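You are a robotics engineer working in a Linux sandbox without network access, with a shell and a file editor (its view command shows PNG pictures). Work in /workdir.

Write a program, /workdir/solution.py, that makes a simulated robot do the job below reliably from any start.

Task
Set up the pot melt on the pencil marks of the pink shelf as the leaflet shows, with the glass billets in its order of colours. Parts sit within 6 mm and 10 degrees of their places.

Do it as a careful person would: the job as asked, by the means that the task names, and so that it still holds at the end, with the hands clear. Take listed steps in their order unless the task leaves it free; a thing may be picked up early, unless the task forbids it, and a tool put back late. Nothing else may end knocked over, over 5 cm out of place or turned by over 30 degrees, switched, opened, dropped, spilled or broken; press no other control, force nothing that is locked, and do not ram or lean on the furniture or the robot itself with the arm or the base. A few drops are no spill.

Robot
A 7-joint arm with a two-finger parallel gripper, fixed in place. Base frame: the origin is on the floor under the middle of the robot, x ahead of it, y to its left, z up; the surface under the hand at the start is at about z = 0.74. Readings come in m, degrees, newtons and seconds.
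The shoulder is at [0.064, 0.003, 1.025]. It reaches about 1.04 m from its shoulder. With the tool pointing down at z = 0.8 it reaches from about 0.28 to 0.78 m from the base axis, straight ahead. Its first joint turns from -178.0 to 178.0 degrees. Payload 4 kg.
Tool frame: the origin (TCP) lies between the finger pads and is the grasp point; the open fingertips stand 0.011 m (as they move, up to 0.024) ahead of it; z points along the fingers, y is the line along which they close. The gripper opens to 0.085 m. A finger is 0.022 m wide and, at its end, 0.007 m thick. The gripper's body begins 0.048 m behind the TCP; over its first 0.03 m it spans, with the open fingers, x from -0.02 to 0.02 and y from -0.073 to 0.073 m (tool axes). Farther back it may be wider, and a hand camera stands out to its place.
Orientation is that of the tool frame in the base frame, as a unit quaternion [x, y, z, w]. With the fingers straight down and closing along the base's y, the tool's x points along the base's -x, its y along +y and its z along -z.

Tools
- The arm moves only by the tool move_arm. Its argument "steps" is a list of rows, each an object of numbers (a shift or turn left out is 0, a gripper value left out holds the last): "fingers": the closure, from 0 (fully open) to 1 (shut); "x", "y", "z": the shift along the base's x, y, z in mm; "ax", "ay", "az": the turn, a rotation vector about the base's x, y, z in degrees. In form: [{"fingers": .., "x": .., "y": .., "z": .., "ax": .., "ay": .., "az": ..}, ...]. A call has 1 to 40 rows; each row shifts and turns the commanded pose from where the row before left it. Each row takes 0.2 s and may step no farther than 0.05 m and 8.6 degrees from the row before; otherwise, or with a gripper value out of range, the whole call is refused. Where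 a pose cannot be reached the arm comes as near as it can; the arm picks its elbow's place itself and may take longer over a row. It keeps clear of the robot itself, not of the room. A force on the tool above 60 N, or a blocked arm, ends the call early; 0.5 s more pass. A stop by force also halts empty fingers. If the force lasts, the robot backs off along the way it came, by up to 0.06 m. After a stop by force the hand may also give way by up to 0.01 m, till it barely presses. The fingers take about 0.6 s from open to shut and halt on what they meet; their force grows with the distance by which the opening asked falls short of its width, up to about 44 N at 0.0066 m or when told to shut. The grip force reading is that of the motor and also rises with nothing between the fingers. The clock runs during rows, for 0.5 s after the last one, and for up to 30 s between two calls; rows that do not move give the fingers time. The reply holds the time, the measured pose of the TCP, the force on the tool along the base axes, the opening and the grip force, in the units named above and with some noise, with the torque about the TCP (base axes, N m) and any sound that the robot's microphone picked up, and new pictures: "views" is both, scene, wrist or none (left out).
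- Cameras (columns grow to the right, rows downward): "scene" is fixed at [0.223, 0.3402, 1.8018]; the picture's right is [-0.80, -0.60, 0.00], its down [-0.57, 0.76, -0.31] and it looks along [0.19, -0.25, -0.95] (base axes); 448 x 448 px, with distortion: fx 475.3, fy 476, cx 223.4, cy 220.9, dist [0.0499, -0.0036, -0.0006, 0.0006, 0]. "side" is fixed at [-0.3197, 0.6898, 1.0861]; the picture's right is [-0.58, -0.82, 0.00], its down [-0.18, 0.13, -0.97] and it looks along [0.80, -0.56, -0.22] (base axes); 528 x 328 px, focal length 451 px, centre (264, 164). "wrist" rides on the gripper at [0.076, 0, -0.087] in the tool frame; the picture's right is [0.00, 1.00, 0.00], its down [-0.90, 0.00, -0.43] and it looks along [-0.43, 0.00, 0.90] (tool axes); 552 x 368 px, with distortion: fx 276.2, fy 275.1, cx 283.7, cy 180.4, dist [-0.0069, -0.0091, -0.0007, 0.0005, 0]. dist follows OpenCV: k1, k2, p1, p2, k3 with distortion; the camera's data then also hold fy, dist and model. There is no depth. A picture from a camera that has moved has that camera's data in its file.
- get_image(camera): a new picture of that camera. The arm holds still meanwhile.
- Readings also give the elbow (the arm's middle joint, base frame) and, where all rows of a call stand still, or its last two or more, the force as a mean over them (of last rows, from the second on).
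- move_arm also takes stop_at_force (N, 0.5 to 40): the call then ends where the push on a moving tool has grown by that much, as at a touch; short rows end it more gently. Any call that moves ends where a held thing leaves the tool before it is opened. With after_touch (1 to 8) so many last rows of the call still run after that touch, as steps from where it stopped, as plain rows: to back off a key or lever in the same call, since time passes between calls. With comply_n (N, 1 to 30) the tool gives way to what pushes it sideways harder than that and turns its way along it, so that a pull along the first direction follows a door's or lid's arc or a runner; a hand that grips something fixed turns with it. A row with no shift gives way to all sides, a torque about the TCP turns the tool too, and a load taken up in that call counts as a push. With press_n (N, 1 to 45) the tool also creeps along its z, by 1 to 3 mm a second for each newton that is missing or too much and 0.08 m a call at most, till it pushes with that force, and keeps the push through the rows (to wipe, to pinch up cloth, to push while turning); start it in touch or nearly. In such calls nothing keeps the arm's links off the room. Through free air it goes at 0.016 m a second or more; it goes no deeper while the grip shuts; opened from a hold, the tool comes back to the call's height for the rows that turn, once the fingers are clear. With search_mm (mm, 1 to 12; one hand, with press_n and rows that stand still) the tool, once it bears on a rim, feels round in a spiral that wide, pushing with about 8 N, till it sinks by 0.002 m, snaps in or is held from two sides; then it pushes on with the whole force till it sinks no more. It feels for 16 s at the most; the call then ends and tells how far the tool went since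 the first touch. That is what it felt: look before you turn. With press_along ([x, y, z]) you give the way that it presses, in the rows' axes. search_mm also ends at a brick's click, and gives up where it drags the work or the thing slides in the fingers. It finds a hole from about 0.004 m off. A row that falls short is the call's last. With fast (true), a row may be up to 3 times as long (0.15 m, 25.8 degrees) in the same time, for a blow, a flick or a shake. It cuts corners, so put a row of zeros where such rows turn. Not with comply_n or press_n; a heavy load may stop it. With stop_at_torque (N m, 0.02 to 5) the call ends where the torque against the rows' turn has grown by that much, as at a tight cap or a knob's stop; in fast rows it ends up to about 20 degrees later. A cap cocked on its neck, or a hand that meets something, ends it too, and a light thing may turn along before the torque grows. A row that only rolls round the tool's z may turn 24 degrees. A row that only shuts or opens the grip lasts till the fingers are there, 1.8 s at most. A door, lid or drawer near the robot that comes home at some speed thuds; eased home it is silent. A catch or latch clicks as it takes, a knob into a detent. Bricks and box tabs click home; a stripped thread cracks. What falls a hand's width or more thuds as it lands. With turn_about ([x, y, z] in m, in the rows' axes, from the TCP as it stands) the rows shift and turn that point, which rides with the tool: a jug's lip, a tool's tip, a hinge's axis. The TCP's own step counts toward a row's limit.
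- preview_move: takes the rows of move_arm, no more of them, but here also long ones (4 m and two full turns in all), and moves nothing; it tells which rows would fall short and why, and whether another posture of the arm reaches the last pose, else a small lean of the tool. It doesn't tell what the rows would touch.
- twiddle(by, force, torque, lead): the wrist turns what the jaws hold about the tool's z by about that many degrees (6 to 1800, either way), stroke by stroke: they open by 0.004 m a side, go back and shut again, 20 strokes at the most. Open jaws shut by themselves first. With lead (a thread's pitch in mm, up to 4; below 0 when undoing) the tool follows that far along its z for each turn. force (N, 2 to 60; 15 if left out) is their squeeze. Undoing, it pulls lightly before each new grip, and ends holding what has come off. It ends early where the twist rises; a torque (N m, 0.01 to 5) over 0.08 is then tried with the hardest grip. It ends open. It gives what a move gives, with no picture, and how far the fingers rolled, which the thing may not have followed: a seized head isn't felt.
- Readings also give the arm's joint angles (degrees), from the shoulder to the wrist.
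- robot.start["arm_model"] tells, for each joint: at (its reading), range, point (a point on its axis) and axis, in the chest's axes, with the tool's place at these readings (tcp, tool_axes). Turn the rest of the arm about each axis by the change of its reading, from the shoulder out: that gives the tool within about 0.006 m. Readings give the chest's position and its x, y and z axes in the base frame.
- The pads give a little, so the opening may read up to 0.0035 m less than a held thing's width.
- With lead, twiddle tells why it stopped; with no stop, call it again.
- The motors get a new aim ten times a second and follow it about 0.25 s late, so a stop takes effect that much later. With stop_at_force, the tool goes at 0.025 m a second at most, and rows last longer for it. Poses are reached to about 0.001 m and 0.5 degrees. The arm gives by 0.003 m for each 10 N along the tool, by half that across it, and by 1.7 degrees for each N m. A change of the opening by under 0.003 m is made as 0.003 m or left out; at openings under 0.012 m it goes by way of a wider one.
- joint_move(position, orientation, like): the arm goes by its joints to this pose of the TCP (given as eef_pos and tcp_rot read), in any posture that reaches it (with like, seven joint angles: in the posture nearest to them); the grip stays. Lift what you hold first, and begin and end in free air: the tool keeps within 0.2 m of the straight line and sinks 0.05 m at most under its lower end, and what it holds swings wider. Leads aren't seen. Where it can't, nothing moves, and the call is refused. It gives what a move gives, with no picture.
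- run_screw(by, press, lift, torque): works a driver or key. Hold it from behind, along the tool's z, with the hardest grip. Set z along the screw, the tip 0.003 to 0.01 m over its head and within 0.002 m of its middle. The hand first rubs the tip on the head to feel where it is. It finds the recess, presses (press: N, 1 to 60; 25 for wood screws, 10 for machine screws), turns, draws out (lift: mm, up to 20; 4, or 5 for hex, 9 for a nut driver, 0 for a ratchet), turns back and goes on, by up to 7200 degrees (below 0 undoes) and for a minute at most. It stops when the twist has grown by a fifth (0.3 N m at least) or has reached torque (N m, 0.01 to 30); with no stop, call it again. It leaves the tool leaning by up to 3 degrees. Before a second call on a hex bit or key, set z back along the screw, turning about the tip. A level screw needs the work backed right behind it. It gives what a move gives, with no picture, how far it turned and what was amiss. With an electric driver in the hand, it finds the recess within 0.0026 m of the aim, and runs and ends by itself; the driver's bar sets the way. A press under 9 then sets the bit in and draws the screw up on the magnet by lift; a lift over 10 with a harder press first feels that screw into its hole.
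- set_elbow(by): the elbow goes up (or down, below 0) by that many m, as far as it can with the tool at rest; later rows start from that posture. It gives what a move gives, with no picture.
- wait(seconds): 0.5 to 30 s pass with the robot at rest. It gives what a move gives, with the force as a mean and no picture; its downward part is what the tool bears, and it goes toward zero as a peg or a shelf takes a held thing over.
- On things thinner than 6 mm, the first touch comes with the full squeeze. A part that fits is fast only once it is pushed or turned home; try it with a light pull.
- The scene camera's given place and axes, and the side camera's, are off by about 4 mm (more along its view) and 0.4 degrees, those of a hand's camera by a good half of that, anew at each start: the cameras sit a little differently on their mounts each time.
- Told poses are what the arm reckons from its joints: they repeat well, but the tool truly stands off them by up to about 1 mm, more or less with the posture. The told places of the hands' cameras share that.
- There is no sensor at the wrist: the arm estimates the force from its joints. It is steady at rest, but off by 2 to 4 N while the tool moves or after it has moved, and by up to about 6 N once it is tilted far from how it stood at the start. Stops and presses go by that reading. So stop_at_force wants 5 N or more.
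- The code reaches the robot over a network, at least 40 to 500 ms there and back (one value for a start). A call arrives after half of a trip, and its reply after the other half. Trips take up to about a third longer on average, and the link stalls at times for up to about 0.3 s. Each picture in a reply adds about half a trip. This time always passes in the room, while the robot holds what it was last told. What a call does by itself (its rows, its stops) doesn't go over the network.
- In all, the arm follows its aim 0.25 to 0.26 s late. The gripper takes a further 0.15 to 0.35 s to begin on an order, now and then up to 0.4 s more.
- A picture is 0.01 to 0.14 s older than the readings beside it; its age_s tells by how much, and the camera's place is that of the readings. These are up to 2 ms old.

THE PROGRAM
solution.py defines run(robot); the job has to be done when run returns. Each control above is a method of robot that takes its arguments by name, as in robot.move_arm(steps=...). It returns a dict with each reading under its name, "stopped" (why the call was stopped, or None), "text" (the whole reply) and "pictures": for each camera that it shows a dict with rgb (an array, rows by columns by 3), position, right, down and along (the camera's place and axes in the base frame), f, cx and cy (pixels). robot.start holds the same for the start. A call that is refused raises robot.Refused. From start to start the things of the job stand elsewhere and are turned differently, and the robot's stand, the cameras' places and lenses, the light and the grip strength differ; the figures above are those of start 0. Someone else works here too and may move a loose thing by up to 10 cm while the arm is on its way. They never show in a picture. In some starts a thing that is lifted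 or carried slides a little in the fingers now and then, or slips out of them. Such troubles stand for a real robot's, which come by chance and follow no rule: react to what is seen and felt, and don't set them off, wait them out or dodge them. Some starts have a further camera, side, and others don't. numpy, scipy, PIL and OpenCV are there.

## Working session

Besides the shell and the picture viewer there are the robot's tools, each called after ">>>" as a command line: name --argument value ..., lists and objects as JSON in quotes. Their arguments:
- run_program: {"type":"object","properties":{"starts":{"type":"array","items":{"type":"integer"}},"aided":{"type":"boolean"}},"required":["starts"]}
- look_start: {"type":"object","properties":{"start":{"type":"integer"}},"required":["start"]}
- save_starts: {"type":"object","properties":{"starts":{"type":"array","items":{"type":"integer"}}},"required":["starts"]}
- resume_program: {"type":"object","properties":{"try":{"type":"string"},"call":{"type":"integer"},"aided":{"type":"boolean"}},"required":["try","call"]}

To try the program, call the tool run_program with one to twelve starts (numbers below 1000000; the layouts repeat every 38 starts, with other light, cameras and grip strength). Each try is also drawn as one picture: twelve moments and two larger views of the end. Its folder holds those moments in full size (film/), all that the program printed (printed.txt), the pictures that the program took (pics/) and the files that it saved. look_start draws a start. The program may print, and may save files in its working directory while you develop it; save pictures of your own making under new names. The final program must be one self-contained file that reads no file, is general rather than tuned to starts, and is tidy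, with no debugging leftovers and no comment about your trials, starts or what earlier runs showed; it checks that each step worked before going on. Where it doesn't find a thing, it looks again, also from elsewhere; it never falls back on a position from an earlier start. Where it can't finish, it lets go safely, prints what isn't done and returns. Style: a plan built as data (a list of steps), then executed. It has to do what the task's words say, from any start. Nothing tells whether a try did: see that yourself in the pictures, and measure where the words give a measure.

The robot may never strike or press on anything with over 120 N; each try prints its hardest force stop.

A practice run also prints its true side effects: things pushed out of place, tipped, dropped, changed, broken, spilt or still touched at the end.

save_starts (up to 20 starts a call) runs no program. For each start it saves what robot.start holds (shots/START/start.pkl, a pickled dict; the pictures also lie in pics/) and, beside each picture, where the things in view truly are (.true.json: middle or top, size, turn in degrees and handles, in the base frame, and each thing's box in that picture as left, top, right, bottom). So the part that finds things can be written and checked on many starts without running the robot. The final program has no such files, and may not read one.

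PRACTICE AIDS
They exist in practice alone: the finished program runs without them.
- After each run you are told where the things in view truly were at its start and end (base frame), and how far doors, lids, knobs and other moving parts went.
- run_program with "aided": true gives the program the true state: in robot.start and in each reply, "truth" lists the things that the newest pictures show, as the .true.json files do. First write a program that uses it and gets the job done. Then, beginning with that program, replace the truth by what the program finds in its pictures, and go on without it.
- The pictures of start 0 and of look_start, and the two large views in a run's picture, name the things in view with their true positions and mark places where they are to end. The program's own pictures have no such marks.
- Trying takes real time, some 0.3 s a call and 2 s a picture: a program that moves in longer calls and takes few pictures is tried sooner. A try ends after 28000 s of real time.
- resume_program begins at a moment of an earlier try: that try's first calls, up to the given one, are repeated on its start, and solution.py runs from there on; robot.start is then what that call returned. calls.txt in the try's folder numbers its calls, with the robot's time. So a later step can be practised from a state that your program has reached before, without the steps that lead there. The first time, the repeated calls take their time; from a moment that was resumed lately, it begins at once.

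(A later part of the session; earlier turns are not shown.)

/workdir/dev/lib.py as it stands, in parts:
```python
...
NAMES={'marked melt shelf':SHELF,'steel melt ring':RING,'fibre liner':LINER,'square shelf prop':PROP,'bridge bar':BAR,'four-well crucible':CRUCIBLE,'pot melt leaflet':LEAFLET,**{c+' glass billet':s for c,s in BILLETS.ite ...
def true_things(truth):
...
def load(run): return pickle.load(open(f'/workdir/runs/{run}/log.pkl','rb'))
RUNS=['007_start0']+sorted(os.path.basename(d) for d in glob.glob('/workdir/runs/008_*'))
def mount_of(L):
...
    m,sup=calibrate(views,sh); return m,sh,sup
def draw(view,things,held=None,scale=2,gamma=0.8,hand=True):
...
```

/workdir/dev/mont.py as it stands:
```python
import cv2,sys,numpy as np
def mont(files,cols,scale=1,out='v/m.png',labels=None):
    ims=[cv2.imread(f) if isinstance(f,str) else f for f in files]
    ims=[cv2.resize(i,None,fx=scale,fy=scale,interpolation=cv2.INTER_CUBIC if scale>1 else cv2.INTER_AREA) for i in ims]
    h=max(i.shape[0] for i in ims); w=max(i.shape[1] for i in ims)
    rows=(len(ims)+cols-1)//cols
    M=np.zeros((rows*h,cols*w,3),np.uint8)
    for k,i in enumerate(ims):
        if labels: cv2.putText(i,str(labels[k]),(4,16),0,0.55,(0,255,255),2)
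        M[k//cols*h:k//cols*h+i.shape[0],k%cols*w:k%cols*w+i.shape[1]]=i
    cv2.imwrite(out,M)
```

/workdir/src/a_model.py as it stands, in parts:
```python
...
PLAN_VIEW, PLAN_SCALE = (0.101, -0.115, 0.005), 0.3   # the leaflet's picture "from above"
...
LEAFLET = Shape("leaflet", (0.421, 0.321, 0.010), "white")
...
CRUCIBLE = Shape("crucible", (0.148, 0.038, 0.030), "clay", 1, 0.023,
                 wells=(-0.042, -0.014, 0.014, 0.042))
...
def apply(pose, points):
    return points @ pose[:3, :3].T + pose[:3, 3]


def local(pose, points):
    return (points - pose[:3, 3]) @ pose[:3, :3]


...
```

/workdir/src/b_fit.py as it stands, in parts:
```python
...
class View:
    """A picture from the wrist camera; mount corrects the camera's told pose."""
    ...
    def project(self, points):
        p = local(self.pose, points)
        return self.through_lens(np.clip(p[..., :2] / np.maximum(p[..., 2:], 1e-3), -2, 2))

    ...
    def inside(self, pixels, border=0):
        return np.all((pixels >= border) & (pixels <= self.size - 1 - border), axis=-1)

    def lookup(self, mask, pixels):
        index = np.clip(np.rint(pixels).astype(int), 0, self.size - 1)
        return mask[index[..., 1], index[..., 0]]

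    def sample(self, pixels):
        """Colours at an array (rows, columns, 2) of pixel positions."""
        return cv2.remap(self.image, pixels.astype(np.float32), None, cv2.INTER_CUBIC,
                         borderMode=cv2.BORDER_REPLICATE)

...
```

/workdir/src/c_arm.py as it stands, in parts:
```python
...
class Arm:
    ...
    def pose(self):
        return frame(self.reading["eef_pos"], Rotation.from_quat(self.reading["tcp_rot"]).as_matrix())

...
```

```bash
cd /workdir && cat src/d_aided.py; cat dev/lib.py
```

```text
import pickle
NAMES={'marked melt shelf':SHELF,'steel melt ring':RING,'fibre liner':LINER,'square shelf prop':PROP,'bridge bar':BAR,'four-well crucible':CRUCIBLE,'pot melt leaflet':LEAFLET,**{c+' glass billet':s for c,s in BILLETS.items()}}
def true_things(truth):
    out=[]
    for t in truth:
        if t['name'] not in NAMES: continue
        s=NAMES[t['name']]; R=turn(UP*t['yaw']*DEG)
        if s is LEAFLET: R=R@turn((np.pi/2-LEAFLET_LEAN,0,0))
        th=Thing(s,frame(t['centre'],R)); th.tilt=t['tilt']; out.append(th)
    return out

class Job:
    def __init__(self,robot):
        self.robot=robot; self.arm=Arm(robot); self.things=[]; self.held=None; self.log=[]
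        self.sync(robot.start['truth'])
    def sync(self,truth):
        new=true_things(truth)
        for s in set(t.shape for t in new):
            a=[t for t in self.things if t.shape is s]; b=[t for t in new if t.shape is s]
            used=set()
            if a:
                C=np.array([[apart(x.pose,y.pose)[0] for y in b] for x in a])
                for i,j in zip(*linear_sum_assignment(C)):
                    if C[i,j]>0.004 and a[i] is not self.held: print('  MOVED',s.name,a[i].pose[:3,3].round(3),b[j].pose[:3,3].round(3),'tilt',b[j].tilt,'t',self.arm.reading['time_s'])
                    if a[i] is not self.held:
                        a[i].pose=min((b[j].pose@q for q in (symmetries(s) if s not in (LEAFLET,SHELF) else [np.eye(4)])),key=lambda p:apart(p,a[i].pose)[1]); a[i].tilt=b[j].tilt
                    else: self.held_true=b[j]
                    used.add(j)
            self.things+=[t for j,t in enumerate(b) if j not in used]
    def look(self,tag,camera='wrist'):
        r=self.robot.get_image(camera=camera)
        self.sync(r['truth'])
        self.log.append(dict(tag=tag,camera=camera,pic=r['pictures'][camera],truth=r['truth'],tool=self.arm.pose,gap=self.arm.gap,held=self.held.shape.name if self.held else None,t=self.arm.reading['time_s']))
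    def others(self,*but): return [t for t in self.things if t not in but]
    def travel(self,goal,gap=None):
        pts=hand_points(round(max(self.arm.gap,gap or 0),2))
        if self.held: pts=np.r_[pts,apply(self.hold,surface(self.held.shape))]
        obst=self.others(self.held)
        need=min(0.015,clearance(apply(self.arm.pose,pts),obst)-0.001,clearance(apply(goal,pts),obst)-0.001)
        for height in (0.0,0.87,0.9,0.93,0.96,1.0,1.08):
            for radius in (1,0.55,0.42):
                poses=self.arm.route(goal,height,radius)
                if all(clearance(apply(p,pts),obst)>need for p in poses):
                    print('   travel',height,radius,len(poses),round(max(self.arm.strain(p) for p in poses),2),end=' ')
                    self.arm.follow(poses,gap); print(self.arm.reading['joint angles'],np.round(self.arm.joints(goal)/DEG)); return
        raise Setback('no route')
    def room(self,tool,gap,obst):
        pts=apply(tool,hand_points(round(gap,3)))
        if pts[:,2].min()<TABLE_Z+0.001: return -1
        return clearance(np.r_[pts,pts[::3]+UP*0.03],obst,0.012)
    def choose(self,thing,goals):
        obst=self.others(thing); best=None
        pit=(0,) if thing.shape.wall else (0,5,-5,10,-10,15,-15,20,-20,25,-25,30,-30,35,-35,40,-40)
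        for g in sorted(grips(thing,pit),key=lambda g:g.cost):
            if best and g.cost>=best[0]: break
            s=max(self.arm.strain(g.tool),self.arm.strain(self.arm.within_reach(moved(g.tool,UP*0.05))))
            if s>1: continue
            opts=[]
            for margin in (0.018,0.012,0.008,0.005):
                r=self.room(g.tool,g.width+margin,obst)
                opts.append((min(r,margin/2),margin))
                if r>=margin/2: break
            r,margin=max(opts)
            if r<0.002: continue
            g.gap=g.width+margin
            cost=g.cost+2*s+max(0,0.007-r)*600
            inv=np.linalg.inv(g.hold)
            for goal in goals:
                tool=goal@inv
                if tool[2,2]>-0.4: continue
                s2=max(self.arm.strain(tool),self.arm.strain(moved(tool,UP*0.06)))
                if s2>1 or (best and cost+2*s2>=best[0]): continue
                r2=self.room(tool,g.width+0.008,obst)
                if r2<0.001: continue
                c=cost+2*s2+max(0,0.005-r2)*800
                if not best or c<best[0]: best=(c,g,goal,r,r2)
        return best
    def target(self,step):
        if step.socket:
            base=step.socket.part.pose
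            base=min((base@s for s in symmetries(step.socket.shape)),key=lambda p:apart(p,self.shelf.pose)[1])
            off=np.array(step.place)-step.socket.place+UP*(step.shape.half[2]-step.socket.shape.half[2])
            return base@frame(off)
        return self.shelf.pose@frame(np.array(step.place)+UP*(SHELF.half[2]+step.shape.half[2]))
    def do(self,step,plan):
        arm=self.arm
        used=[s.part for s in plan if s is not step]
        thing=min((t for t in self.things if t.shape is step.shape and t not in used),key=lambda t:np.hypot(*t.pose[:2,3]))
        if thing.tilt>10: raise RuntimeError('tilted')
        goals=lambda:[self.target(step)@s for s in symmetries(step.shape)]
        best=self.choose(thing,goals())
        if not best: raise RuntimeError('no grip')
        c,g,goal,r,r2=best
        print(step.label,'t',arm.reading['time_s'],'cost',round(c,2),'room',round(r,4),round(r2,4),'gap',g.gap,np.round(arm.polar(g.tool)[3:]/DEG))
        before=thing.pose.copy()
        self.travel(arm.within_reach(moved(g.tool,-g.tool[:3,2]*0.12)),g.gap)
        self.look('far '+step.shape.name)
        if apart(before,thing.pose)[0]>0.003: raise Setback('moved')
        arm.follow([arm.within_reach(moved(g.tool,UP*(step.shape.grip_depth+0.02)))])
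        arm.settle(moved(g.tool,UP*(step.shape.grip_depth+0.008)))
        self.look('near '+step.shape.name)
        if apart(before,thing.pose)[0]>0.003: raise Setback('moved')
        if not arm.feel(g.tool,0.005): raise Setback('touch')
        arm.grip(0); 
        print('   grip',arm.gap,arm.reading['grasp_force'],arm.reading['contact_force'],((arm.pose-g.tool)[:3,3]*1000).round(1))
        self.look('shut '+step.shape.name)
        self.held=thing; self.hold=np.linalg.inv(arm.pose)@thing.pose
        if not step.shape.wall: self.hold=frame(self.hold[:3,3]*(1,0,1),g.hold[:3,:3])
        def report(tag):
            h=local(arm.pose,self.held_true.pose[:3,3])
            print('   ',tag,'inhand',((h-self.hold[:3,3])*1000).round(1),'tilt',self.held_true.tilt,'gap',arm.gap,arm.reading['contact_force'])
            if self.held_true.tilt<3 and np.linalg.norm(h-self.hold[:3,3])<0.02: self.hold[:3,3]=h
        arm.follow([arm.within_reach(moved(arm.pose,UP*0.02)),arm.within_reach(moved(arm.pose,UP*0.065))])
        tool=lambda:goal@np.linalg.inv(self.hold)
        entry=0.0 if not step.socket else (WELL_DEPTH if step.socket.shape.wells else RING.size[2])
        self.travel(moved(tool(),UP*(entry+0.035)))
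        self.look('hover '+step.shape.name); report('hover')
        arm.settle(moved(tool(),UP*(entry+0.005)))
        self.look('low '+step.shape.name); report('low')
        arm.settle(moved(tool(),UP*(entry+0.004)))
        free=arm.feel(moved(tool(),-UP*0.004),0.002)
        print('   down free',free,((arm.pose-tool())[:3,3]*1000).round(1),arm.reading['contact_force'])
        arm.grip(g.width+0.008)
        thing.pose=arm.pose@self.hold; self.held=None
        arm.follow([moved(arm.pose,UP*0.03),arm.within_reach(moved(arm.pose,UP*0.1))])
        self.look('after '+step.shape.name)
        d,a=misfit(step.shape,thing.pose,self.target(step))
        print('   result',((thing.pose-self.target(step))[:3,3]*1000).round(1),round(a/DEG,1),thing.tilt)
        if d>0.005: raise Setback('off')
        step.part=thing
    def execute(self):
        arm=self.arm
        b=arm.polar(arm.pose)
        arm.follow([arm.from_polar(b[0],0.42,1.1,0,0,b[5])])
        arm.unwind(arm.from_polar(b[0],0.42,1.1))
        self.look('scene','scene')
        self.shelf=[t for t in self.things if t.shape is SHELF][0]
        b=arm.polar(self.shelf.pose)
        for db in (-50,-25,0,25,50):
            arm.follow(arm.route(arm.from_polar(b[0]+db*DEG,0.5,1.13,0,0,(90 if db<=0 else 90)*DEG),0,1)); self.look('survey')
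        for db in (40,0,-40):
            arm.follow(arm.route(arm.from_polar(b[0]+db*DEG,0.6,1.12,20*DEG,0,0),0,1)); self.look('survey2')
        for roll,z in ((-100,0.93),(0,0.90),(100,0.93)):
            self.travel(arm.within_reach(arm.from_polar(b[0],b[1],z,0,0,roll*DEG))); self.look('cal')
        L=[t for t in self.things if t.shape is LEAFLET]
        if L:
            spot=apply(L[0].pose,np.array([0.10,-0.11,0])); p=arm.polar(frame(spot))
            for roll in (135,):
                tool=arm.from_polar(p[0],p[1],spot[2],25*DEG,0,roll*DEG); tool=moved(tool,-tool[:3,2]*0.13)
                self.travel(arm.within_reach(tool)); self.look('leaflet')
        plan=build_plan(['teal','white','red','yellow'])
        for step in plan:
            for attempt in range(3):
                try:
                    self.do(step,plan); break
                except Setback as e:
                    print('SETBACK',e,arm.reading['text'].replace('\n',' | '))
                    self.held=None
                    arm.grip(min(arm.gap+0.015,0.085))
                    arm.follow([arm.within_reach(moved(arm.pose,UP*0.12))]); self.look('setback'); self.look('setback','scene')
        self.travel(arm.within_reach(arm.from_polar(b[0],b[1],1.0))); self.look('end')

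def run(robot):
    job=Job(robot)
    try: job.execute()
    except Exception:
        import traceback; traceback.print_exc(file=__import__('sys').stdout)
    finally:
        pickle.dump(job.log,open('log.pkl','wb')); print('end'+'\n'*1+' '*1500)
import sys,pickle,glob,time; sys.path.insert(0,'/workdir/dev')
import numpy as np
np.set_printoptions(precision=2,suppress=True,linewidth=170)
import os
for f in ('a_model','b_fit','b_find','c_arm'):
    if os.path.exists(f'/workdir/src/{f}.py'): exec(compile(open(f'/workdir/src/{f}.py').read(),f,'exec'))
from mont import mont
NAMES={'marked melt shelf':SHELF,'steel melt ring':RING,'fibre liner':LINER,'square shelf prop':PROP,'bridge bar':BAR,'four-well crucible':CRUCIBLE,'pot melt leaflet':LEAFLET,**{c+' glass billet':s for c,s in BILLETS.items()}}
def true_things(truth):
    out=[]
    for t in truth:
        if t['name'] not in NAMES: continue
        s=NAMES[t['name']]; R=turn(UP*t['yaw']*DEG)
        c=np.array(t['centre'])
        if s is LEAFLET:
            R=R@turn((np.pi/2-LEAFLET_LEAN,0,0)); c=c+R[:,2]*0.0145; c[2]=TABLE_Z+half_height(s,frame(axes=R))
        if s is RING and abs(c[2]-0.752)<0.0011: c[2]=0.7525
        if s is RING and abs(c[2]-0.766)<0.0011: c[2]=0.7665
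        th=Thing(s,frame(c,R)); th.tilt=t['tilt']; out.append(th)
    return out
def load(run): return pickle.load(open(f'/workdir/runs/{run}/log.pkl','rb'))
RUNS=['007_start0']+sorted(os.path.basename(d) for d in glob.glob('/workdir/runs/008_*'))
def mount_of(L):
    views=[View(e['pic'],e['tool'],e['gap'],np.eye(4)) for e in L if e['tag']=='cal']
    sh=[t for t in true_things([e for e in L if e['tag']=='cal'][0]['truth']) if t.shape is SHELF][0]
    m,sup=calibrate(views,sh); return m,sh,sup
def draw(view,things,held=None,scale=2,gamma=0.8,hand=True):
    im=(255*(np.clip(view.image[...,::-1],0,255)/255.)**gamma).astype(np.uint8)
    im=cv2.resize(im,None,fx=scale,fy=scale,interpolation=cv2.INTER_CUBIC)
    if hand:
        for c in cv2.findContours(view.hand,cv2.RETR_LIST,cv2.CHAIN_APPROX_NONE)[0]:
            cv2.polylines(im,[(c*scale).astype(np.int32)],True,(255,0,255),1)
    for t in things:
        m=match(view,t,[o for o in things if o is not t],2,t is held)
        for p,o,w in zip(view.project(m.points),m.offset,m.weight):
            cv2.circle(im,tuple(np.rint((p+0.5)*scale-0.5).astype(int)),1,(0,0,255) if w==0 else (0,255,0) if abs(o)<1 else (0,255,255),-1)
    return im
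```

View /workdir/runs/008_start5/film.png

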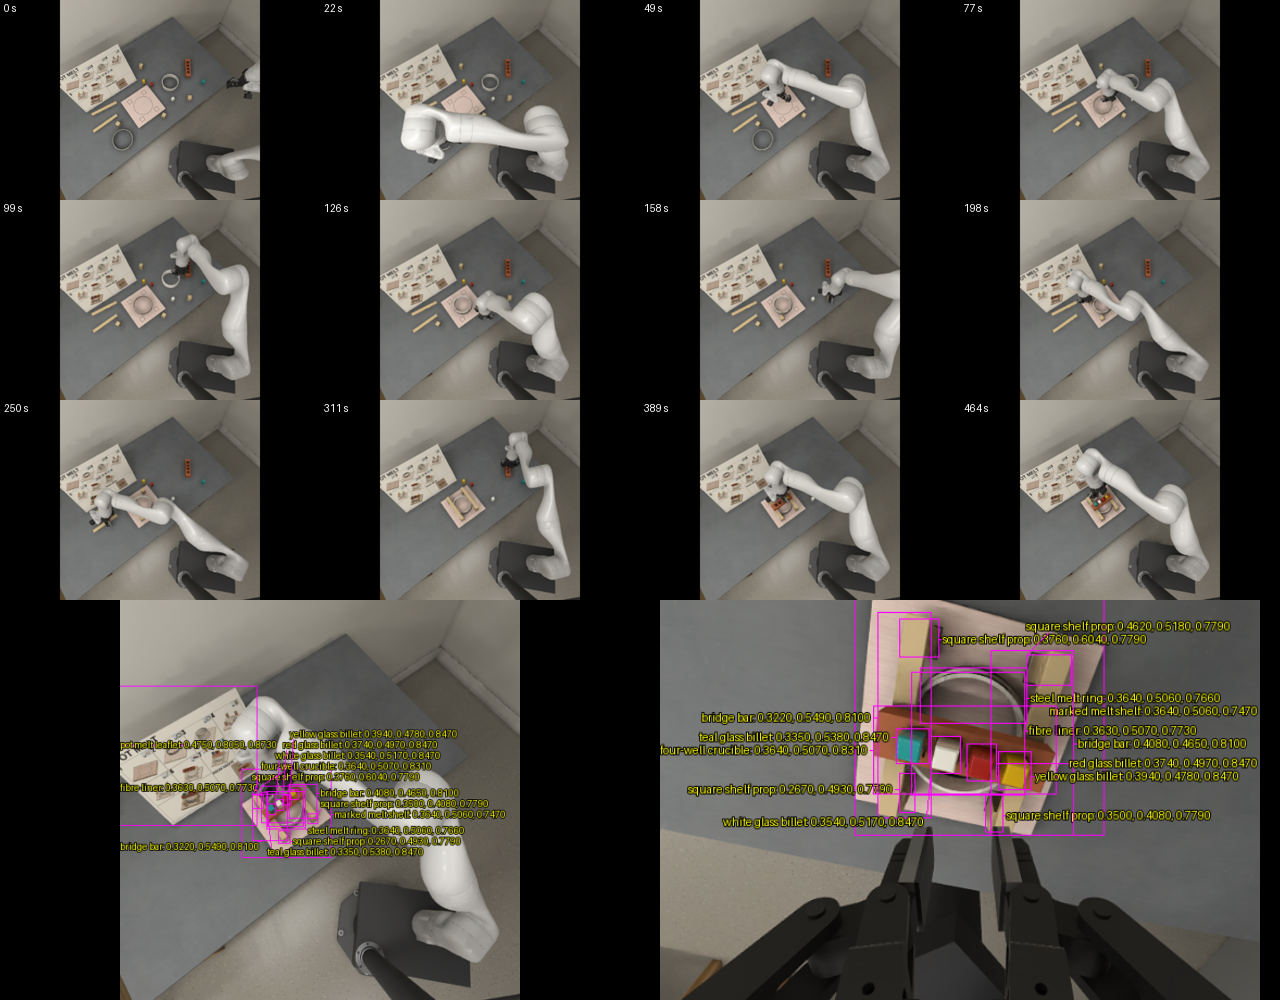

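```bash
cd /workdir && cat runs/008_start5/printed.txt | cut -c1-220 | head -120; cat dev/t8.py; ls runs runs/008_start5
```

```text
   travel 0.0 1 18 0.0 [63.7, 43.3, 9.6, 63.9, -6.5, 73.2, -95.8] [  43.   63.    0.   73. -100.]
   travel 0.0 1 14 0.0 [52.4, 46.0, -13.9, 65.6, 10.8, 69.7, -7.2] [45. 66.  0. 69.  0.]
   travel 0.0 1 14 0.0 [42.5, 48.3, -37.1, 62.7, 27.6, 76.8, 83.5] [ 43.  63.   0.  73. 100.]
   travel 0.0 1 8 0.64 [42.8, 58.2, -39.3, 54.4, 42.9, 53.4, 113.4] [ 53.  56.  -0.  47. 135.]
ring on the circle t 52.4 cost 0.1 room 0.009 0.0049 gap 0.020999999999999998 [  0.   0. -38.]
   travel 0.0 1 26 0.51 [75.4, 41.2, -7.8, 76.5, 5.5, 62.4, -41.9] [ 41.  77.   0.  63. -38.]
   grip 0.0035 32.1 [-1.0, -1.7, 1.1] [-0.4 -0.   0.5]
   travel 0.87 1 11 0.0 [48.1, 49.0, -8.4, 75.1, 7.0, 56.2, -12.8] [49. 75.  0. 56. -8.]
    hover inhand [-1.3 -0.  -0.1] tilt 0 gap 0.0035 [-1.0, -1.6, -2.3]
    low inhand [1.  0.  0.5] tilt 0 gap 0.0035 [-0.9, -0.5, -1.0]
   down free False [ 0.2  0.  -0.6] [-0.7, -1.0, -1.1]
   result [ 0.   0.  -0.5] 0.0 0
liner in the ring t 84.2 cost 2.07 room 0.009 0.0024 gap 0.022 [0. 0. 6.]
   travel 0.0 1 7 0.0 [25.5, 47.5, -6.0, 59.3, 4.9, 73.6, 3.2] [47. 60.  0. 73.  6.]
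   grip 0.0043 32.6 [0.1, -1.3, 1.5] [-0.3 -0.3 -0.9]
   travel 0.0 1 8 0.0 [49.2, 45.6, -8.0, 72.7, 6.6, 61.8, -13.8] [45. 73. -0. 61. -9.]
    hover inhand [0.6 0.2 0.6] tilt 0 gap 0.0043 [-0.8, -2.5, 1.2]
    low inhand [ 0.3  0.5 -0.5] tilt 0 gap 0.0043 [-1.0, -0.9, 1.0]
   down free False [-0.3  0.2  0.3] [0.4, -1.6, 1.1]
   result [-1.   1.   0.5] 0.0 0
prop on square 1 t 114.4 cost 0.0 room 0.009 0.0107 gap 0.043 [  0.   0. -75.]
   travel 0.0 1 10 0.0 [59.5, 25.2, 7.2, 102.3, -3.7, 52.8, -71.6] [ 25. 102.   0.  53. -75.]
   grip 0.0248 35.7 [-0.7, -1.6, -0.1] [-0.5  0.2  0.1]
   travel 0.0 1 9 0.0 [60.8, 43.2, -10.8, 85.0, 9.0, 52.5, -28.9] [ 43.  85.   0.  53. -22.]
    hover inhand [-0.8  0.9 -0. ] tilt 0 gap 0.0248 [-1.1, -2.4, -0.6]
    low inhand [ 0.1 -0.7 -0.1] tilt 0 gap 0.0248 [-1.1, -1.0, 0.8]
   down free False [ 0.2 -0.   0.1] [-0.4, -1.2, 2.5]
   result [ 0.6 -0.3  0. ] 0.0 0
prop on square 2 t 145.0 cost 0.0 room 0.009 0.0107 gap 0.043 [ 0.  0. 69.]
   travel 0.0 1 16 0.0 [8.3, 29.2, -24.4, 99.0, 14.8, 54.8, 55.7] [27. 99.  0. 54. 69.]
   grip 0.0248 35.5 [0.4, -1.7, 0.3] [ 0.3  0.1 -0.2]
   travel 0.0 0.42 16 0.0 [49.3, 39.5, -8.1, 92.0, 6.9, 49.1, -15.3] [ 39.  92.   0.  49. -10.]
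    hover inhand [-0.   0.2  0.4] tilt 0 gap 0.0248 [-0.7, -1.1, 0.1]
    low inhand [0.8 0.4 0.1] tilt 0 gap 0.0248 [0.1, -2.3, 0.7]
   down free False [-0.5 -0.1 -0.5] [-0.2, -1.4, 1.5]
   result [-1.3 -0.4  0. ] 1.0 0
prop on square 3 t 176.4 cost 0.0 room 0.009 0.0107 gap 0.043 [ 0.  0. -3.]
   travel 0.0 1 8 0.0 [72.5, 56.9, -14.0, 41.9, 12.0, 82.3, -7.6] [56. 42.  0. 82. -3.]
   grip 0.0248 36.1 [0.6, -1.0, 0.8] [-0.9 -0.3  0.5]
   travel 0.0 1 5 0.0 [59.8, 63.9, -8.0, 38.8, 7.3, 77.9, -19.8] [ 63.  40.   0.  77. -17.]
    hover inhand [-0.2  1.1 -0.6] tilt 1 gap 0.0248 [-0.6, -1.7, 0.3]
    low inhand [0.5 0.  0.1] tilt 0 gap 0.0248 [-0.4, -1.4, 0.1]
   down free False [ 0.  -0.2  0.5] [-0.8, -1.6, 2.8]
   result [-0.7  0.4  0. ] 1.0 0
prop on square 4 t 206.8 cost 3.38 room 0.009 0.0079 gap 0.043 [24. 18. 36.]
   travel 0.0 1 12 0.04 [23.6, 61.7, -26.8, 45.1, 2.4, 54.4, 45.6] [59. 46. 26. 56. 58.]
   grip 0.0248 36.0 [-1.2, -1.4, 1.0] [ 0.1 -0.4 -0.6]
   travel 0.87 1 11 0.4 [24.7, 66.1, -38.7, 52.0, 5.5, 68.9, 89.9] [ 61.  53.  31.  73. 108.]
    hover inhand [ 0.4 -0.  -0.4] tilt 0 gap 0.0248 [-1.5, -1.5, 0.9]
    low inhand [-0.2  0.4  0.8] tilt 0 gap 0.0248 [-1.0, -1.8, -0.3]
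   down free True [ 0.7  0.1 -0.3] [-1.0, -2.5, 5.9]
   result [ 0.4 -0.7  0. ] 1.0 0
bar 1 on its props t 238.9 cost 1.67 room 0.009 0.012 gap 0.038 [11. 17. 58.]
   travel 0.0 1 9 0.01 [59.6, 64.4, -30.9, 37.7, 10.1, 72.1, 62.0] [62. 38. 19. 73. 72.]
   grip 0.02 36.1 [-1.8, -2.5, 0.7] [0.6 1.2 0.3]
   travel 0.0 1 13 0.0 [73.5, 38.0, 7.8, 91.3, 5.2, 32.5, -27.0] [ 38.  91. -14.  33. -35.]
    hover inhand [0.6 0.4 0.6] tilt 0 gap 0.02 [-0.5, -2.2, -0.4]
    low inhand [-0.4  0.1 -0.1] tilt 0 gap 0.02 [-1.2, -1.9, -1.1]
   down free True [-0.1  0.4  0.1] [-2.8, -3.5, 4.5]
   result [0.4 0.6 0. ] 0.0 0
bar 2 on its props t 269.6 cost 6.36 room 0.009 0.012 gap 0.038 [15. 14. 57.]
   travel 0.0 1 12 0.39 [58.8, 68.7, -25.2, 25.8, 8.1, 73.5, 62.1] [67. 27. 17. 74. 68.]
   grip 0.0205 35.5 [-0.3, -1.4, 1.7] [-0.3  0.4  0.9]
   travel 0.87 1 14 0.86 [58.0, 34.2, 4.7, 98.5, 1.0, 27.6, -10.4] [ 34.  98.  -7.  28. -16.]
    hover inhand [1.6 0.  0.7] tilt 5 gap 0.0205 [-0.4, -1.3, -0.8]
    low inhand [1.4 0.5 0.8] tilt 5 gap 0.0205 [-0.4, -2.4, 0.0]
   down free False [0.3 0.3 1. ] [-0.6, -1.3, 1.1]
   result [1.6 1.4 0. ] 0.0 0
crucible across the bars t 299.2 cost 0.0 room 0.009 0.012 gap 0.055999999999999994 [  0.   0. -11.]
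   travel 0.0 1 12 0.07 [21.1, 61.0, 9.8, 34.6, -8.6, 84.7, -7.8] [ 61.  34.   0.  85. -11.]
   grip 0.0381 35.9 [-3.0, -1.4, 2.9] [ 1.   0.4 -0.7]
   travel 0.0 1 17 0.0 [50.9, 47.2, -16.8, 67.8, 13.5, 66.6, 66.9] [46. 68.  0. 66. 76.]
    hover inhand [-1.3 -0.2  0.1] tilt 0 gap 0.0381 [-0.7, -1.5, -3.3]
    low inhand [ 0.4  0.3 -0.6] tilt 0 gap 0.0381 [-1.2, -1.2, -1.7]
   down free False [0.3 0.1 0.4] [-0.7, -1.0, -1.5]
   result [0. 1. 0.] 0.0 0
yellow billet in its well t 331.8 cost 0.59 room 0.009 0.0064 gap 0.036 [  4.  -3. -36.]
   travel 0.0 1 16 0.31 [51.1, 62.3, 7.6, 27.6, -3.9, 86.6, -35.7] [ 62.  29.  -3.  86. -38.]
   grip 0.0181 36.0 [-0.6, -1.6, 2.0] [0.  0.1 0.7]
   travel 0.0 0.42 18 0.0 [54.8, 38.3, -1.5, 72.6, 2.4, 64.0, -12.0] [ 38.  72.  -1.  64. -11.]
    hover inhand [-0.9  1.  -0.6] tilt 1 gap 0.0181 [-0.4, -1.8, 1.6]
    low inhand [0.4 0.4 0. ] tilt 0 gap 0.0181 [0.4, -1.8, 1.3]
   down free False [ 0.5 -0.4  0.5] [-0.6, -2.0, 1.6]
   result [0.3 0.7 0. ] 1.0 0
red billet in its well t 362.7 cost 0.0 room 0.009 0.0064 gap 0.036 [ 0.  0. -9.]
   travel 0.0 1 4 0.0 [45.5, 55.9, 1.6, 41.2, -1.1, 82.8, -8.5] [56. 41.  0. 83. -9.]
   grip 0.0181 35.6 [0.0, -1.3, 1.3] [-0.4 -0.6 -0.6]
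   travel 0.0 0.42 24 0.0 [46.4, 45.1, -24.2, 63.6, 17.7, 74.5, 66.3] [43. 64.  0. 73. 77.]
    hover inhand [-0.7 -0.   0.1] tilt 0 gap 0.0181 [-1.6, -1.9, 1.2]
    low inhand [-0.1 -0.5 -0.5] tilt 0 gap 0.0181 [-0.6, -1.6, 0.6]
   down free False [-0.4 -0.3  0.4] [-1.0, -3.1, 0.9]
   result [ 0.1 -0.1  0. ] 1.0 0
white billet in its well t 396.3 cost 0.0 room 0.009 0.0064 gap 0.036 [ 0.  0. -2.]
   travel 0.0 1 13 0.0 [36.8, 30.7, -2.2, 91.0, 1.0, 58.3, -2.1] [31. 91.  0. 59. -2.]
   grip 0.0181 36.2 [-0.5, -2.4, 0.5] [ 0.1 -0.5  0. ]
   travel 0.0 0.42 19 0.0 [48.2, 46.7, -26.6, 61.0, 19.3, 76.3, 63.0] [44. 62.  0. 74. 75.]
    hover inhand [-0.6  0.3 -0.8] tilt 1 gap 0.0181 [-1.2, -1.9, 0.2]
    low inhand [-0.  -0.2  0.1] tilt 0 gap 0.0181 [-0.6, -1.2, 0.3]
   down free True [0.1 0.3 0.4] [-0.2, -3.1, 5.3]
   result [-0.1  0.1  0. ] 1.0 0
teal billet in its well t 426.8 cost 0.0 room 0.009 0.0064 gap 0.036 [ 0.  0. 53.]
   travel 0.0 1 14 0.0 [4.0, 39.7, -10.6, 75.1, 7.2, 65.9, 48.2] [39. 76.  0. 66. 53.]
   grip 0.0181 35.7 [-0.2, -2.4, 0.5] [-0.1  0.1  0.9]
   travel 0.0 0.42 20 0.0 [50.0, 48.5, -30.7, 58.6, 23.2, 78.1, 58.3] [45. 59.  0. 76. 72.]
    hover inhand [-0.5 -0.5  0. ] tilt 1 gap 0.0181 [0.1, -2.4, 0.2]
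    low inhand [ 0.1  0.1 -0. ] tilt 0 gap 0.0181 [-0.6, -2.1, -0.4]
   down free False [0.5 0.5 0. ] [-0.7, -1.8, 1.5]
   result [0.7 1.3 0. ] 0.0 0
   travel 0.0 1 10 0.0 [52.3, 42.0, -14.9, 54.7, 9.8, 84.1, -5.5] [41. 55.  0. 84. -0.]
end
                                                                                                                                                                                                                            
from lib import *
from collections import defaultdict
res=defaultdict(list); tm=defaultdict(float); nv=0
single=len(sys.argv)>1
for run in RUNS:
  L=load(run); m,sh,_=mount_of(L)
  es=[e for e in L if e['tag']=='survey2']
  VV=[View(e['pic'],e['tool'],e['gap'],m) for e in es]
  tt=table_tint(VV)
  allT=[]
  for e in L:
        if e['tag'] in('scene','survey','survey2'):
            for t in true_things(e['truth']):
                if not any(o.shape is t.shape and apart(o.pose,t.pose)[0]<0.005 for o in allT): allT.append(t)
  for k,V in enumerate([[v] for v in VV] if single else [VV]):
        nv+=1
        for v in V: v.masks=colour_masks(v,tt)
        for shape in [SHELF,LEAFLET]+PARTS:
            known=[t for t in allT if t.shape in (SHELF,LEAFLET) and shape not in(SHELF,LEAFLET) or (shape is PROP and t.shape is BAR) or (shape is LEAFLET and t.shape is SHELF)]
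            t0=time.time(); G=search(V,[shape],known); tm[shape.name]+=time.time()-t0
            hit=set(); acc=[]
            for sc,th in G:
                if any(apart(th.pose,o.pose)[0]<0.03 for o in acc): continue
                acc.append(th)
                c=[(misfit(shape,th.pose,t.pose),i) for i,t in enumerate(allT) if t.shape is shape]
                (d,a),i=min(c)
                good=d<0.007 and a<15*DEG
                if good: hit.add(i)
                res[shape.name].append((good,round(sc,2),round(d*1000,1),round(a/DEG),run[9:],k))
            for i,t in enumerate(allT):
                if t.shape is shape and i not in hit:
                    sh_=[round(match(v,t,[o for o in allT if o is not t],2).share,2) for v in V]
                    if max(sh_)>0.7 or not single: print('  missed',shape.name,run,k,np.array(sh_))
for n,r in res.items():
    g=np.array([x[1:4] for x in r if x[0]] or [[0]*3]); print(n,len(g),'t',round(tm[n]/nv,3),'min',g.min(0),'med',np.median(g,0),'max',g.max(0))
    print('     bad',[tuple(float(y) if not isinstance(y,str) else y for y in x[1:]) for x in sorted([x for x in r if not x[0]],key=lambda x:-x[1])[:6]])
runs:
002_start1
004_start0
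005_start0
006_start0
007_start0
008_start10
008_start14
008_start17
008_start2
008_start21
008_start23
008_start3
008_start5

runs/008_start5:
calls.txt
film
film.png
log.pkl
pics
printed.txt
solution.py
```

```bash
cd /workdir/dev && ls ../v | head -80; cat > t13.py <<'EOF'
from lib import *
ims=[]
for run in RUNS[:6]:
    L=load(run); m,sh,_=mount_of(L)
    e=[e for e in L if e['tag']=='leaflet'][0]
    v=View(e['pic'],e['tool'],e['gap'],m)
    ims.append(draw(v,[t for t in true_things(e['truth']) if t.shape is LEAFLET],scale=1))
cv2.imwrite('../v/a.png',np.vstack([np.hstack(ims[:3]),np.hstack(ims[3:])]))
EOF
python t13.py
```

```text
a.png
b.png
c.png
m1.png
m2.png
m3.png
```

View /workdir/v/a.png

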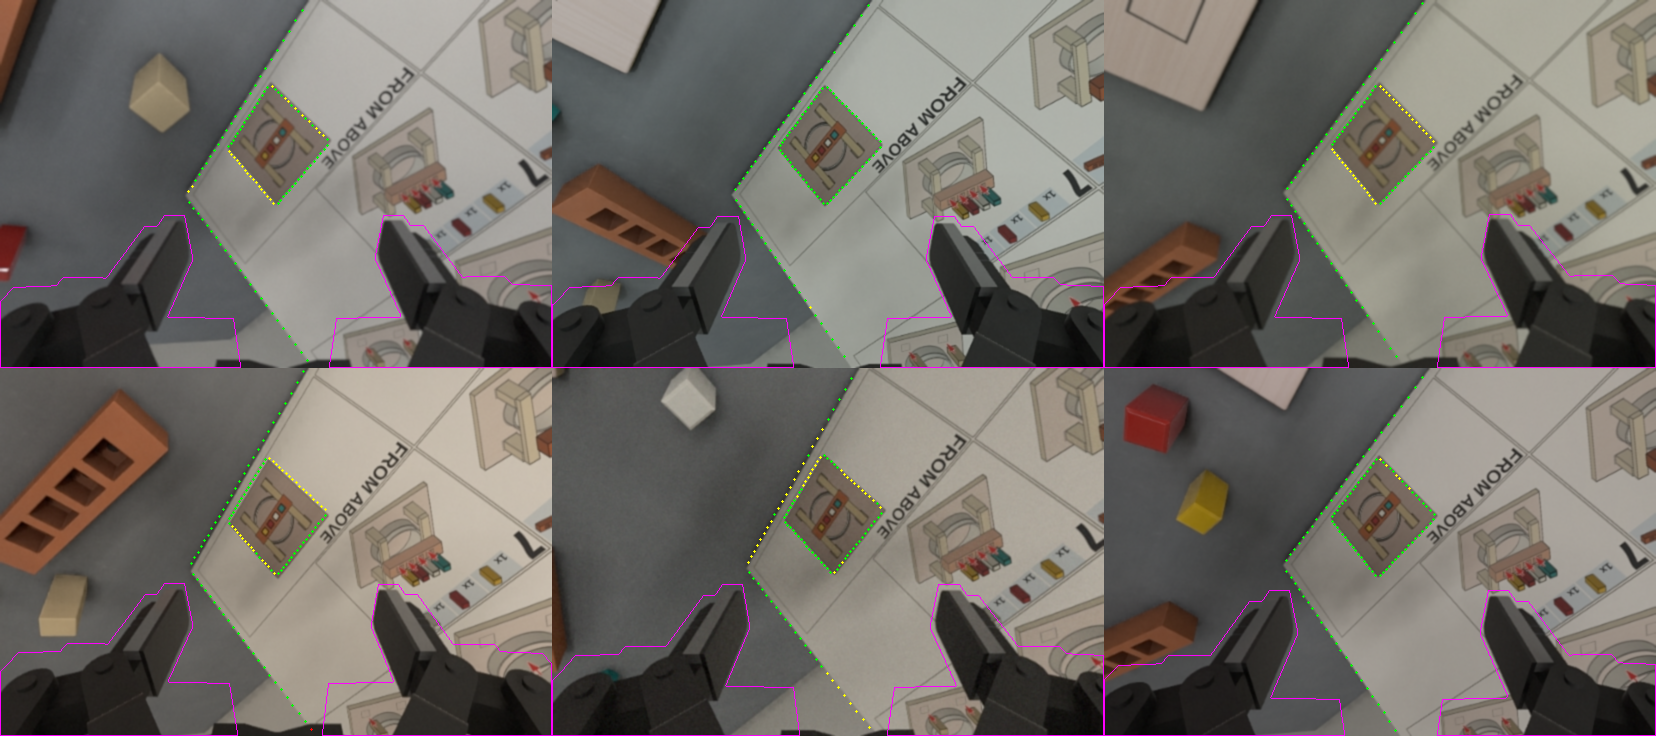

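```bash
cd /workdir/dev && cat > t13.py <<'EOF'
from lib import *
ims=[]
for run in RUNS:
    L=load(run); m,sh,_=mount_of(L)
    e=[e for e in L if e['tag']=='leaflet'][0]
    v=View(e['pic'],e['tool'],e['gap'],m)
    T=true_things(e['truth'])
    lf=[t for t in T if t.shape is LEAFLET][0]
    lf.pose,mt=fit([v],lf,[t for t in T if t is not lf],reach=6)
    g=np.stack(np.meshgrid(np.arange(-.04,.04,.0004),-np.arange(-.04,.04,.0004),[0]),-1)[:,:,0]+PLAN_VIEW
    ims.append(np.clip(v.sample(v.project(apply(lf.pose,g)))*1.3,0,255).astype(np.uint8)[...,::-1])
    pts=np.array([[(x*PLAN_SCALE,0,0) for x in CRUCIBLE.wells]+[(0,0.005,0),(0.0,0.027,0),(-0.06,0,0)]])+PLAN_VIEW
    c=v.sample(v.project(apply(lf.pose,pts)))[0]
    lg=np.log(c+4); t=lg[:,:2]-lg[:,1:]
    print(run,round(mt.support,2),(t-t[-1]).round(2).tolist())
cv2.imwrite('../v/a.png',np.vstack([np.hstack(ims[:5]),np.hstack(ims[4:])]))
EOF
python t13.py
```

```text
007_start0 1.0 [[-0.800000011920929, 0.0], [0.009999999776482582, 0.03999999910593033], [0.9100000262260437, 0.0], [0.2199999988079071, 0.8700000047683716], [0.3799999952316284, 0.20000000298023224], [0.10999999940395355, 0.05999999865889549], [0.0, 0.0]]
008_start10 1.0 [[-0.9200000166893005, 0.0], [0.009999999776482582, 0.03999999910593033], [0.9599999785423279, -0.009999999776482582], [0.2199999988079071, 0.9399999976158142], [0.4300000071525574, 0.25999999046325684], [0.10999999940395355, 0.05999999865889549], [0.0, 0.0]]
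008_start14 1.0 [[-0.800000011920929, 0.0], [0.0, 0.029999999329447746], [0.9399999976158142, 0.019999999552965164], [0.2199999988079071, 0.8700000047683716], [0.4000000059604645, 0.20000000298023224], [0.10999999940395355, 0.05999999865889549], [0.0, 0.0]]
008_start17 0.97 [[-0.8399999737739563, 0.009999999776482582], [0.0, 0.03999999910593033], [0.9100000262260437, 0.029999999329447746], [0.20999999344348907, 0.8500000238418579], [0.4399999976158142, 0.27000001072883606], [0.11999999731779099, 0.07000000029802322], [0.0, 0.0]]
008_start2 0.99 [[-0.8899999856948853, 0.009999999776482582], [0.009999999776482582, 0.029999999329447746], [0.9700000286102295, 0.029999999329447746], [0.2199999988079071, 0.9100000262260437], [0.46000000834465027, 0.28999999165534973], [0.11999999731779099, 0.05999999865889549], [0.0, 0.0]]
008_start21 1.0 [[-0.8899999856948853, 0.0], [-0.009999999776482582, 0.03999999910593033], [0.9599999785423279, 0.009999999776482582], [0.20999999344348907, 0.9100000262260437], [0.41999998688697815, 0.25999999046325684], [0.10999999940395355, 0.07000000029802322], [0.0, 0.0]]
008_start23 1.0 [[-0.75, 0.009999999776482582], [-0.009999999776482582, 0.03999999910593033], [0.8799999952316284, 0.019999999552965164], [0.2199999988079071, 0.8799999952316284], [0.36000001430511475, 0.20000000298023224], [0.10999999940395355, 0.05999999865889549], [0.0, 0.0]]
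008_start3 0.98 [[-0.8700000047683716, 0.009999999776482582], [-0.009999999776482582, 0.03999999910593033], [0.9399999976158142, 0.009999999776482582], [0.2199999988079071, 0.9700000286102295], [0.4399999976158142, 0.25999999046325684], [0.11999999731779099, 0.05999999865889549], [0.0, 0.0]]
008_start5 1.0 [[-0.8799999952316284, 0.019999999552965164], [-0.0, 0.03999999910593033], [0.9599999785423279, -0.009999999776482582], [0.20999999344348907, 0.9700000286102295], [0.4399999976158142, 0.2800000011920929], [0.10999999940395355, 0.07999999821186066], [0.0, 0.0]]
```

View /workdir/v/a.png

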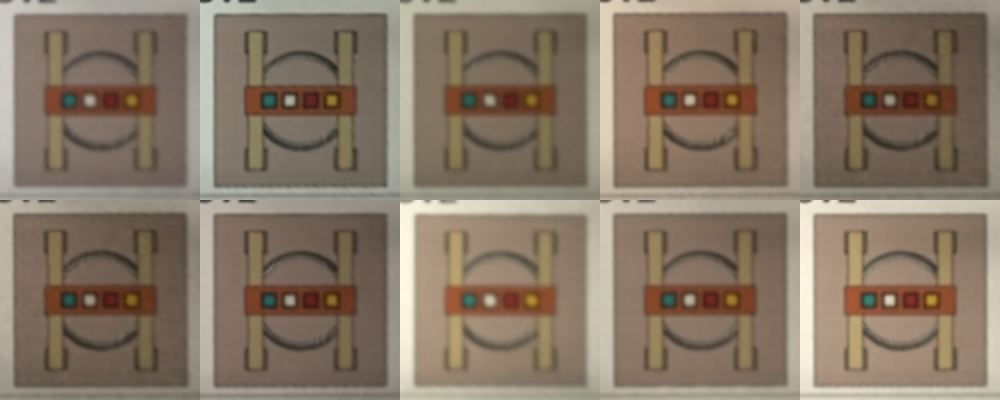

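```bash
cd /workdir/dev && cat > t14.py <<'EOF'
from lib import *
import json
from collections import defaultdict
R=defaultdict(list)
for s in range(38):
    T={}
    for f in glob.glob(f'/workdir/shots/{s}/pics/*.true.json'):
        d=json.load(open(f)); d=d if isinstance(d,list) else d.get('things',d)
        for t in d: T[(t['name'],tuple(t.get('centre',t.get('top',()))))]=t
    parts=[t for t in T.values() if t['name'] in NAMES and 'leaflet' not in t['name']]
    for t in T.values():
        if t['name'] not in NAMES:
            c=np.array(t.get('centre',t.get('top')))
            R[t['name']].append((s,round(float(min(np.hypot(*(np.array(p['centre'])-c)[:2]) for p in parts)),2),round(float(np.hypot(*c[:2])),2),t.get('size')))
    sh=[t for t in parts if 'melt shelf' in t['name']]; lf=[t for t in T.values() if 'leaflet' in t['name']]
    if sh and lf: print(round(sh[0]['yaw']-lf[0]['yaw']),end=' ')
print()
for n,v in R.items(): print(n,len(v),sorted(v,key=lambda x:x[1])[:4])
EOF
python t14.py; grep -h -B3 -A6 SETBACK ../runs/008_*/printed.txt | cut -c1-260 | head -60
```

```text
-3 -89 6 197 169 -91 -7 4 2 8 7 88 -7 87 -1 1 
ring on the circle t 55.0 cost 0.1 room 0.009 0.0049 gap 0.020999999999999998 [ 0.  0. -3.]
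   travel 0.0 1 22 0.53 [65.3, 33.9, 5.8, 90.5, -3.8, 55.9, 0.5] [34. 90.  0. 56. -3.]
   grip 0.0036 21.6 [-3.0, -0.1, 3.3] [ 0.5 -0.1  0.2]
   travel 0.0 1 7 0.0 SETBACK the move was stopped: stopped in row 5: the held thing left the tool; the commanded pose is now the measured one time_s: 72.8 | eef_pos: [0.4358, 0.3608, 0.8226] | tcp_rot: [0.91, 0.414, -0.001, -0.005] | contact_force: [-4.1, -2.
  MOVED steel ring [0.241 0.467 0.753] [0.338 0.428 0.762] tilt 9 t 75.8
ring on the circle t 75.8 cost 0.1 room 0.009 0.0049 gap 0.020999999999999998 [  0.   0. -57.]
   travel 0.0 1 10 0.0 [70.9, 41.9, 19.3, 74.4, -14.2, 66.0, -46.2] [ 41.  74.   0.  65. -57.]
   grip 0.0043 22.2 [-3.2, 0.1, 0.4] [-0.2  0.1 -0.1]
   travel 0.0 1 5 0.0 [55.1, 50.5, 22.1, 74.3, -20.0, 59.0, -45.9] [ 49.  74.  -0.  57. -60.]
    hover inhand [1.5 0.3 8.9] tilt 4 gap 0.0032 [-1.3, -0.5, -1.6]
```

```bash
cd /workdir/dev && cat > t15.py <<'EOF'
from lib import *
ims=[]
for run in RUNS[:6]:
    L=load(run); m,sh,_=mount_of(L)
    e=[e for e in L if e['tag']=='cal'][1]
    v=View(e['pic'],e['tool'],e['gap'],m)
    g=np.stack(np.meshgrid(np.arange(-.125,.125,.0007),-np.arange(-.125,.125,.0007),[0.007]),-1)[:,:,0]
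    ims.append(np.clip(v.sample(v.project(apply(sh.pose,g)))*1.1,0,255).astype(np.uint8)[...,::-1])
    T={t['name']:t for e in L for t in e['truth']}
    print(run,T['marked melt shelf']['yaw'],T['pot melt leaflet']['yaw'])
cv2.imwrite('../v/a.png',np.vstack([np.hstack(ims[:3]),np.hstack(ims[3:])]))
# leaflet mosaic: best resolution per texel
best=None
for run in RUNS:
    L=load(run); m,sh,_=mount_of(L)
    for e in L:
        if e['camera']!='wrist': continue
        lf=[t for t in true_things(e['truth']) if t.shape is LEAFLET]
        if not lf: continue
        v=View(e['pic'],e['tool'],e['gap'],m); lf=lf[0]
        g=apply(lf.pose,np.stack(np.meshgrid(np.arange(-.21,.21,.0004),-np.arange(-.16,.16,.0004),[0.005]),-1)[:,:,0])
        px=v.project(g); d=g-v.eye; r=np.linalg.norm(d,axis=2); c=np.abs(d@lf.pose[:3,2])/r
        q=c/r*(v.inside(px,3))*(v.lookup(v.hand,px)==0)*(e['held'] is None)*(local(v.pose,g)[...,2]>0.05)
        if best is None: best=np.zeros_like(q); img=np.zeros(g.shape,np.float32)
        k=q>best*1.15
        if k.any(): s=v.sample(px); img[k]=s[k]; best[k]=q[k]
cv2.imwrite('../v/b.png',np.clip(img*1.2,0,255).astype(np.uint8)[...,::-1])
EOF
python t15.py
```

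```text
007_start0 -90.0 -87.0
008_start10 -178.0 -87.0
008_start14 -46.0 -46.0
008_start17 132.0 -41.0
008_start2 152.0 -35.0
008_start21 -42.0 -44.0
```

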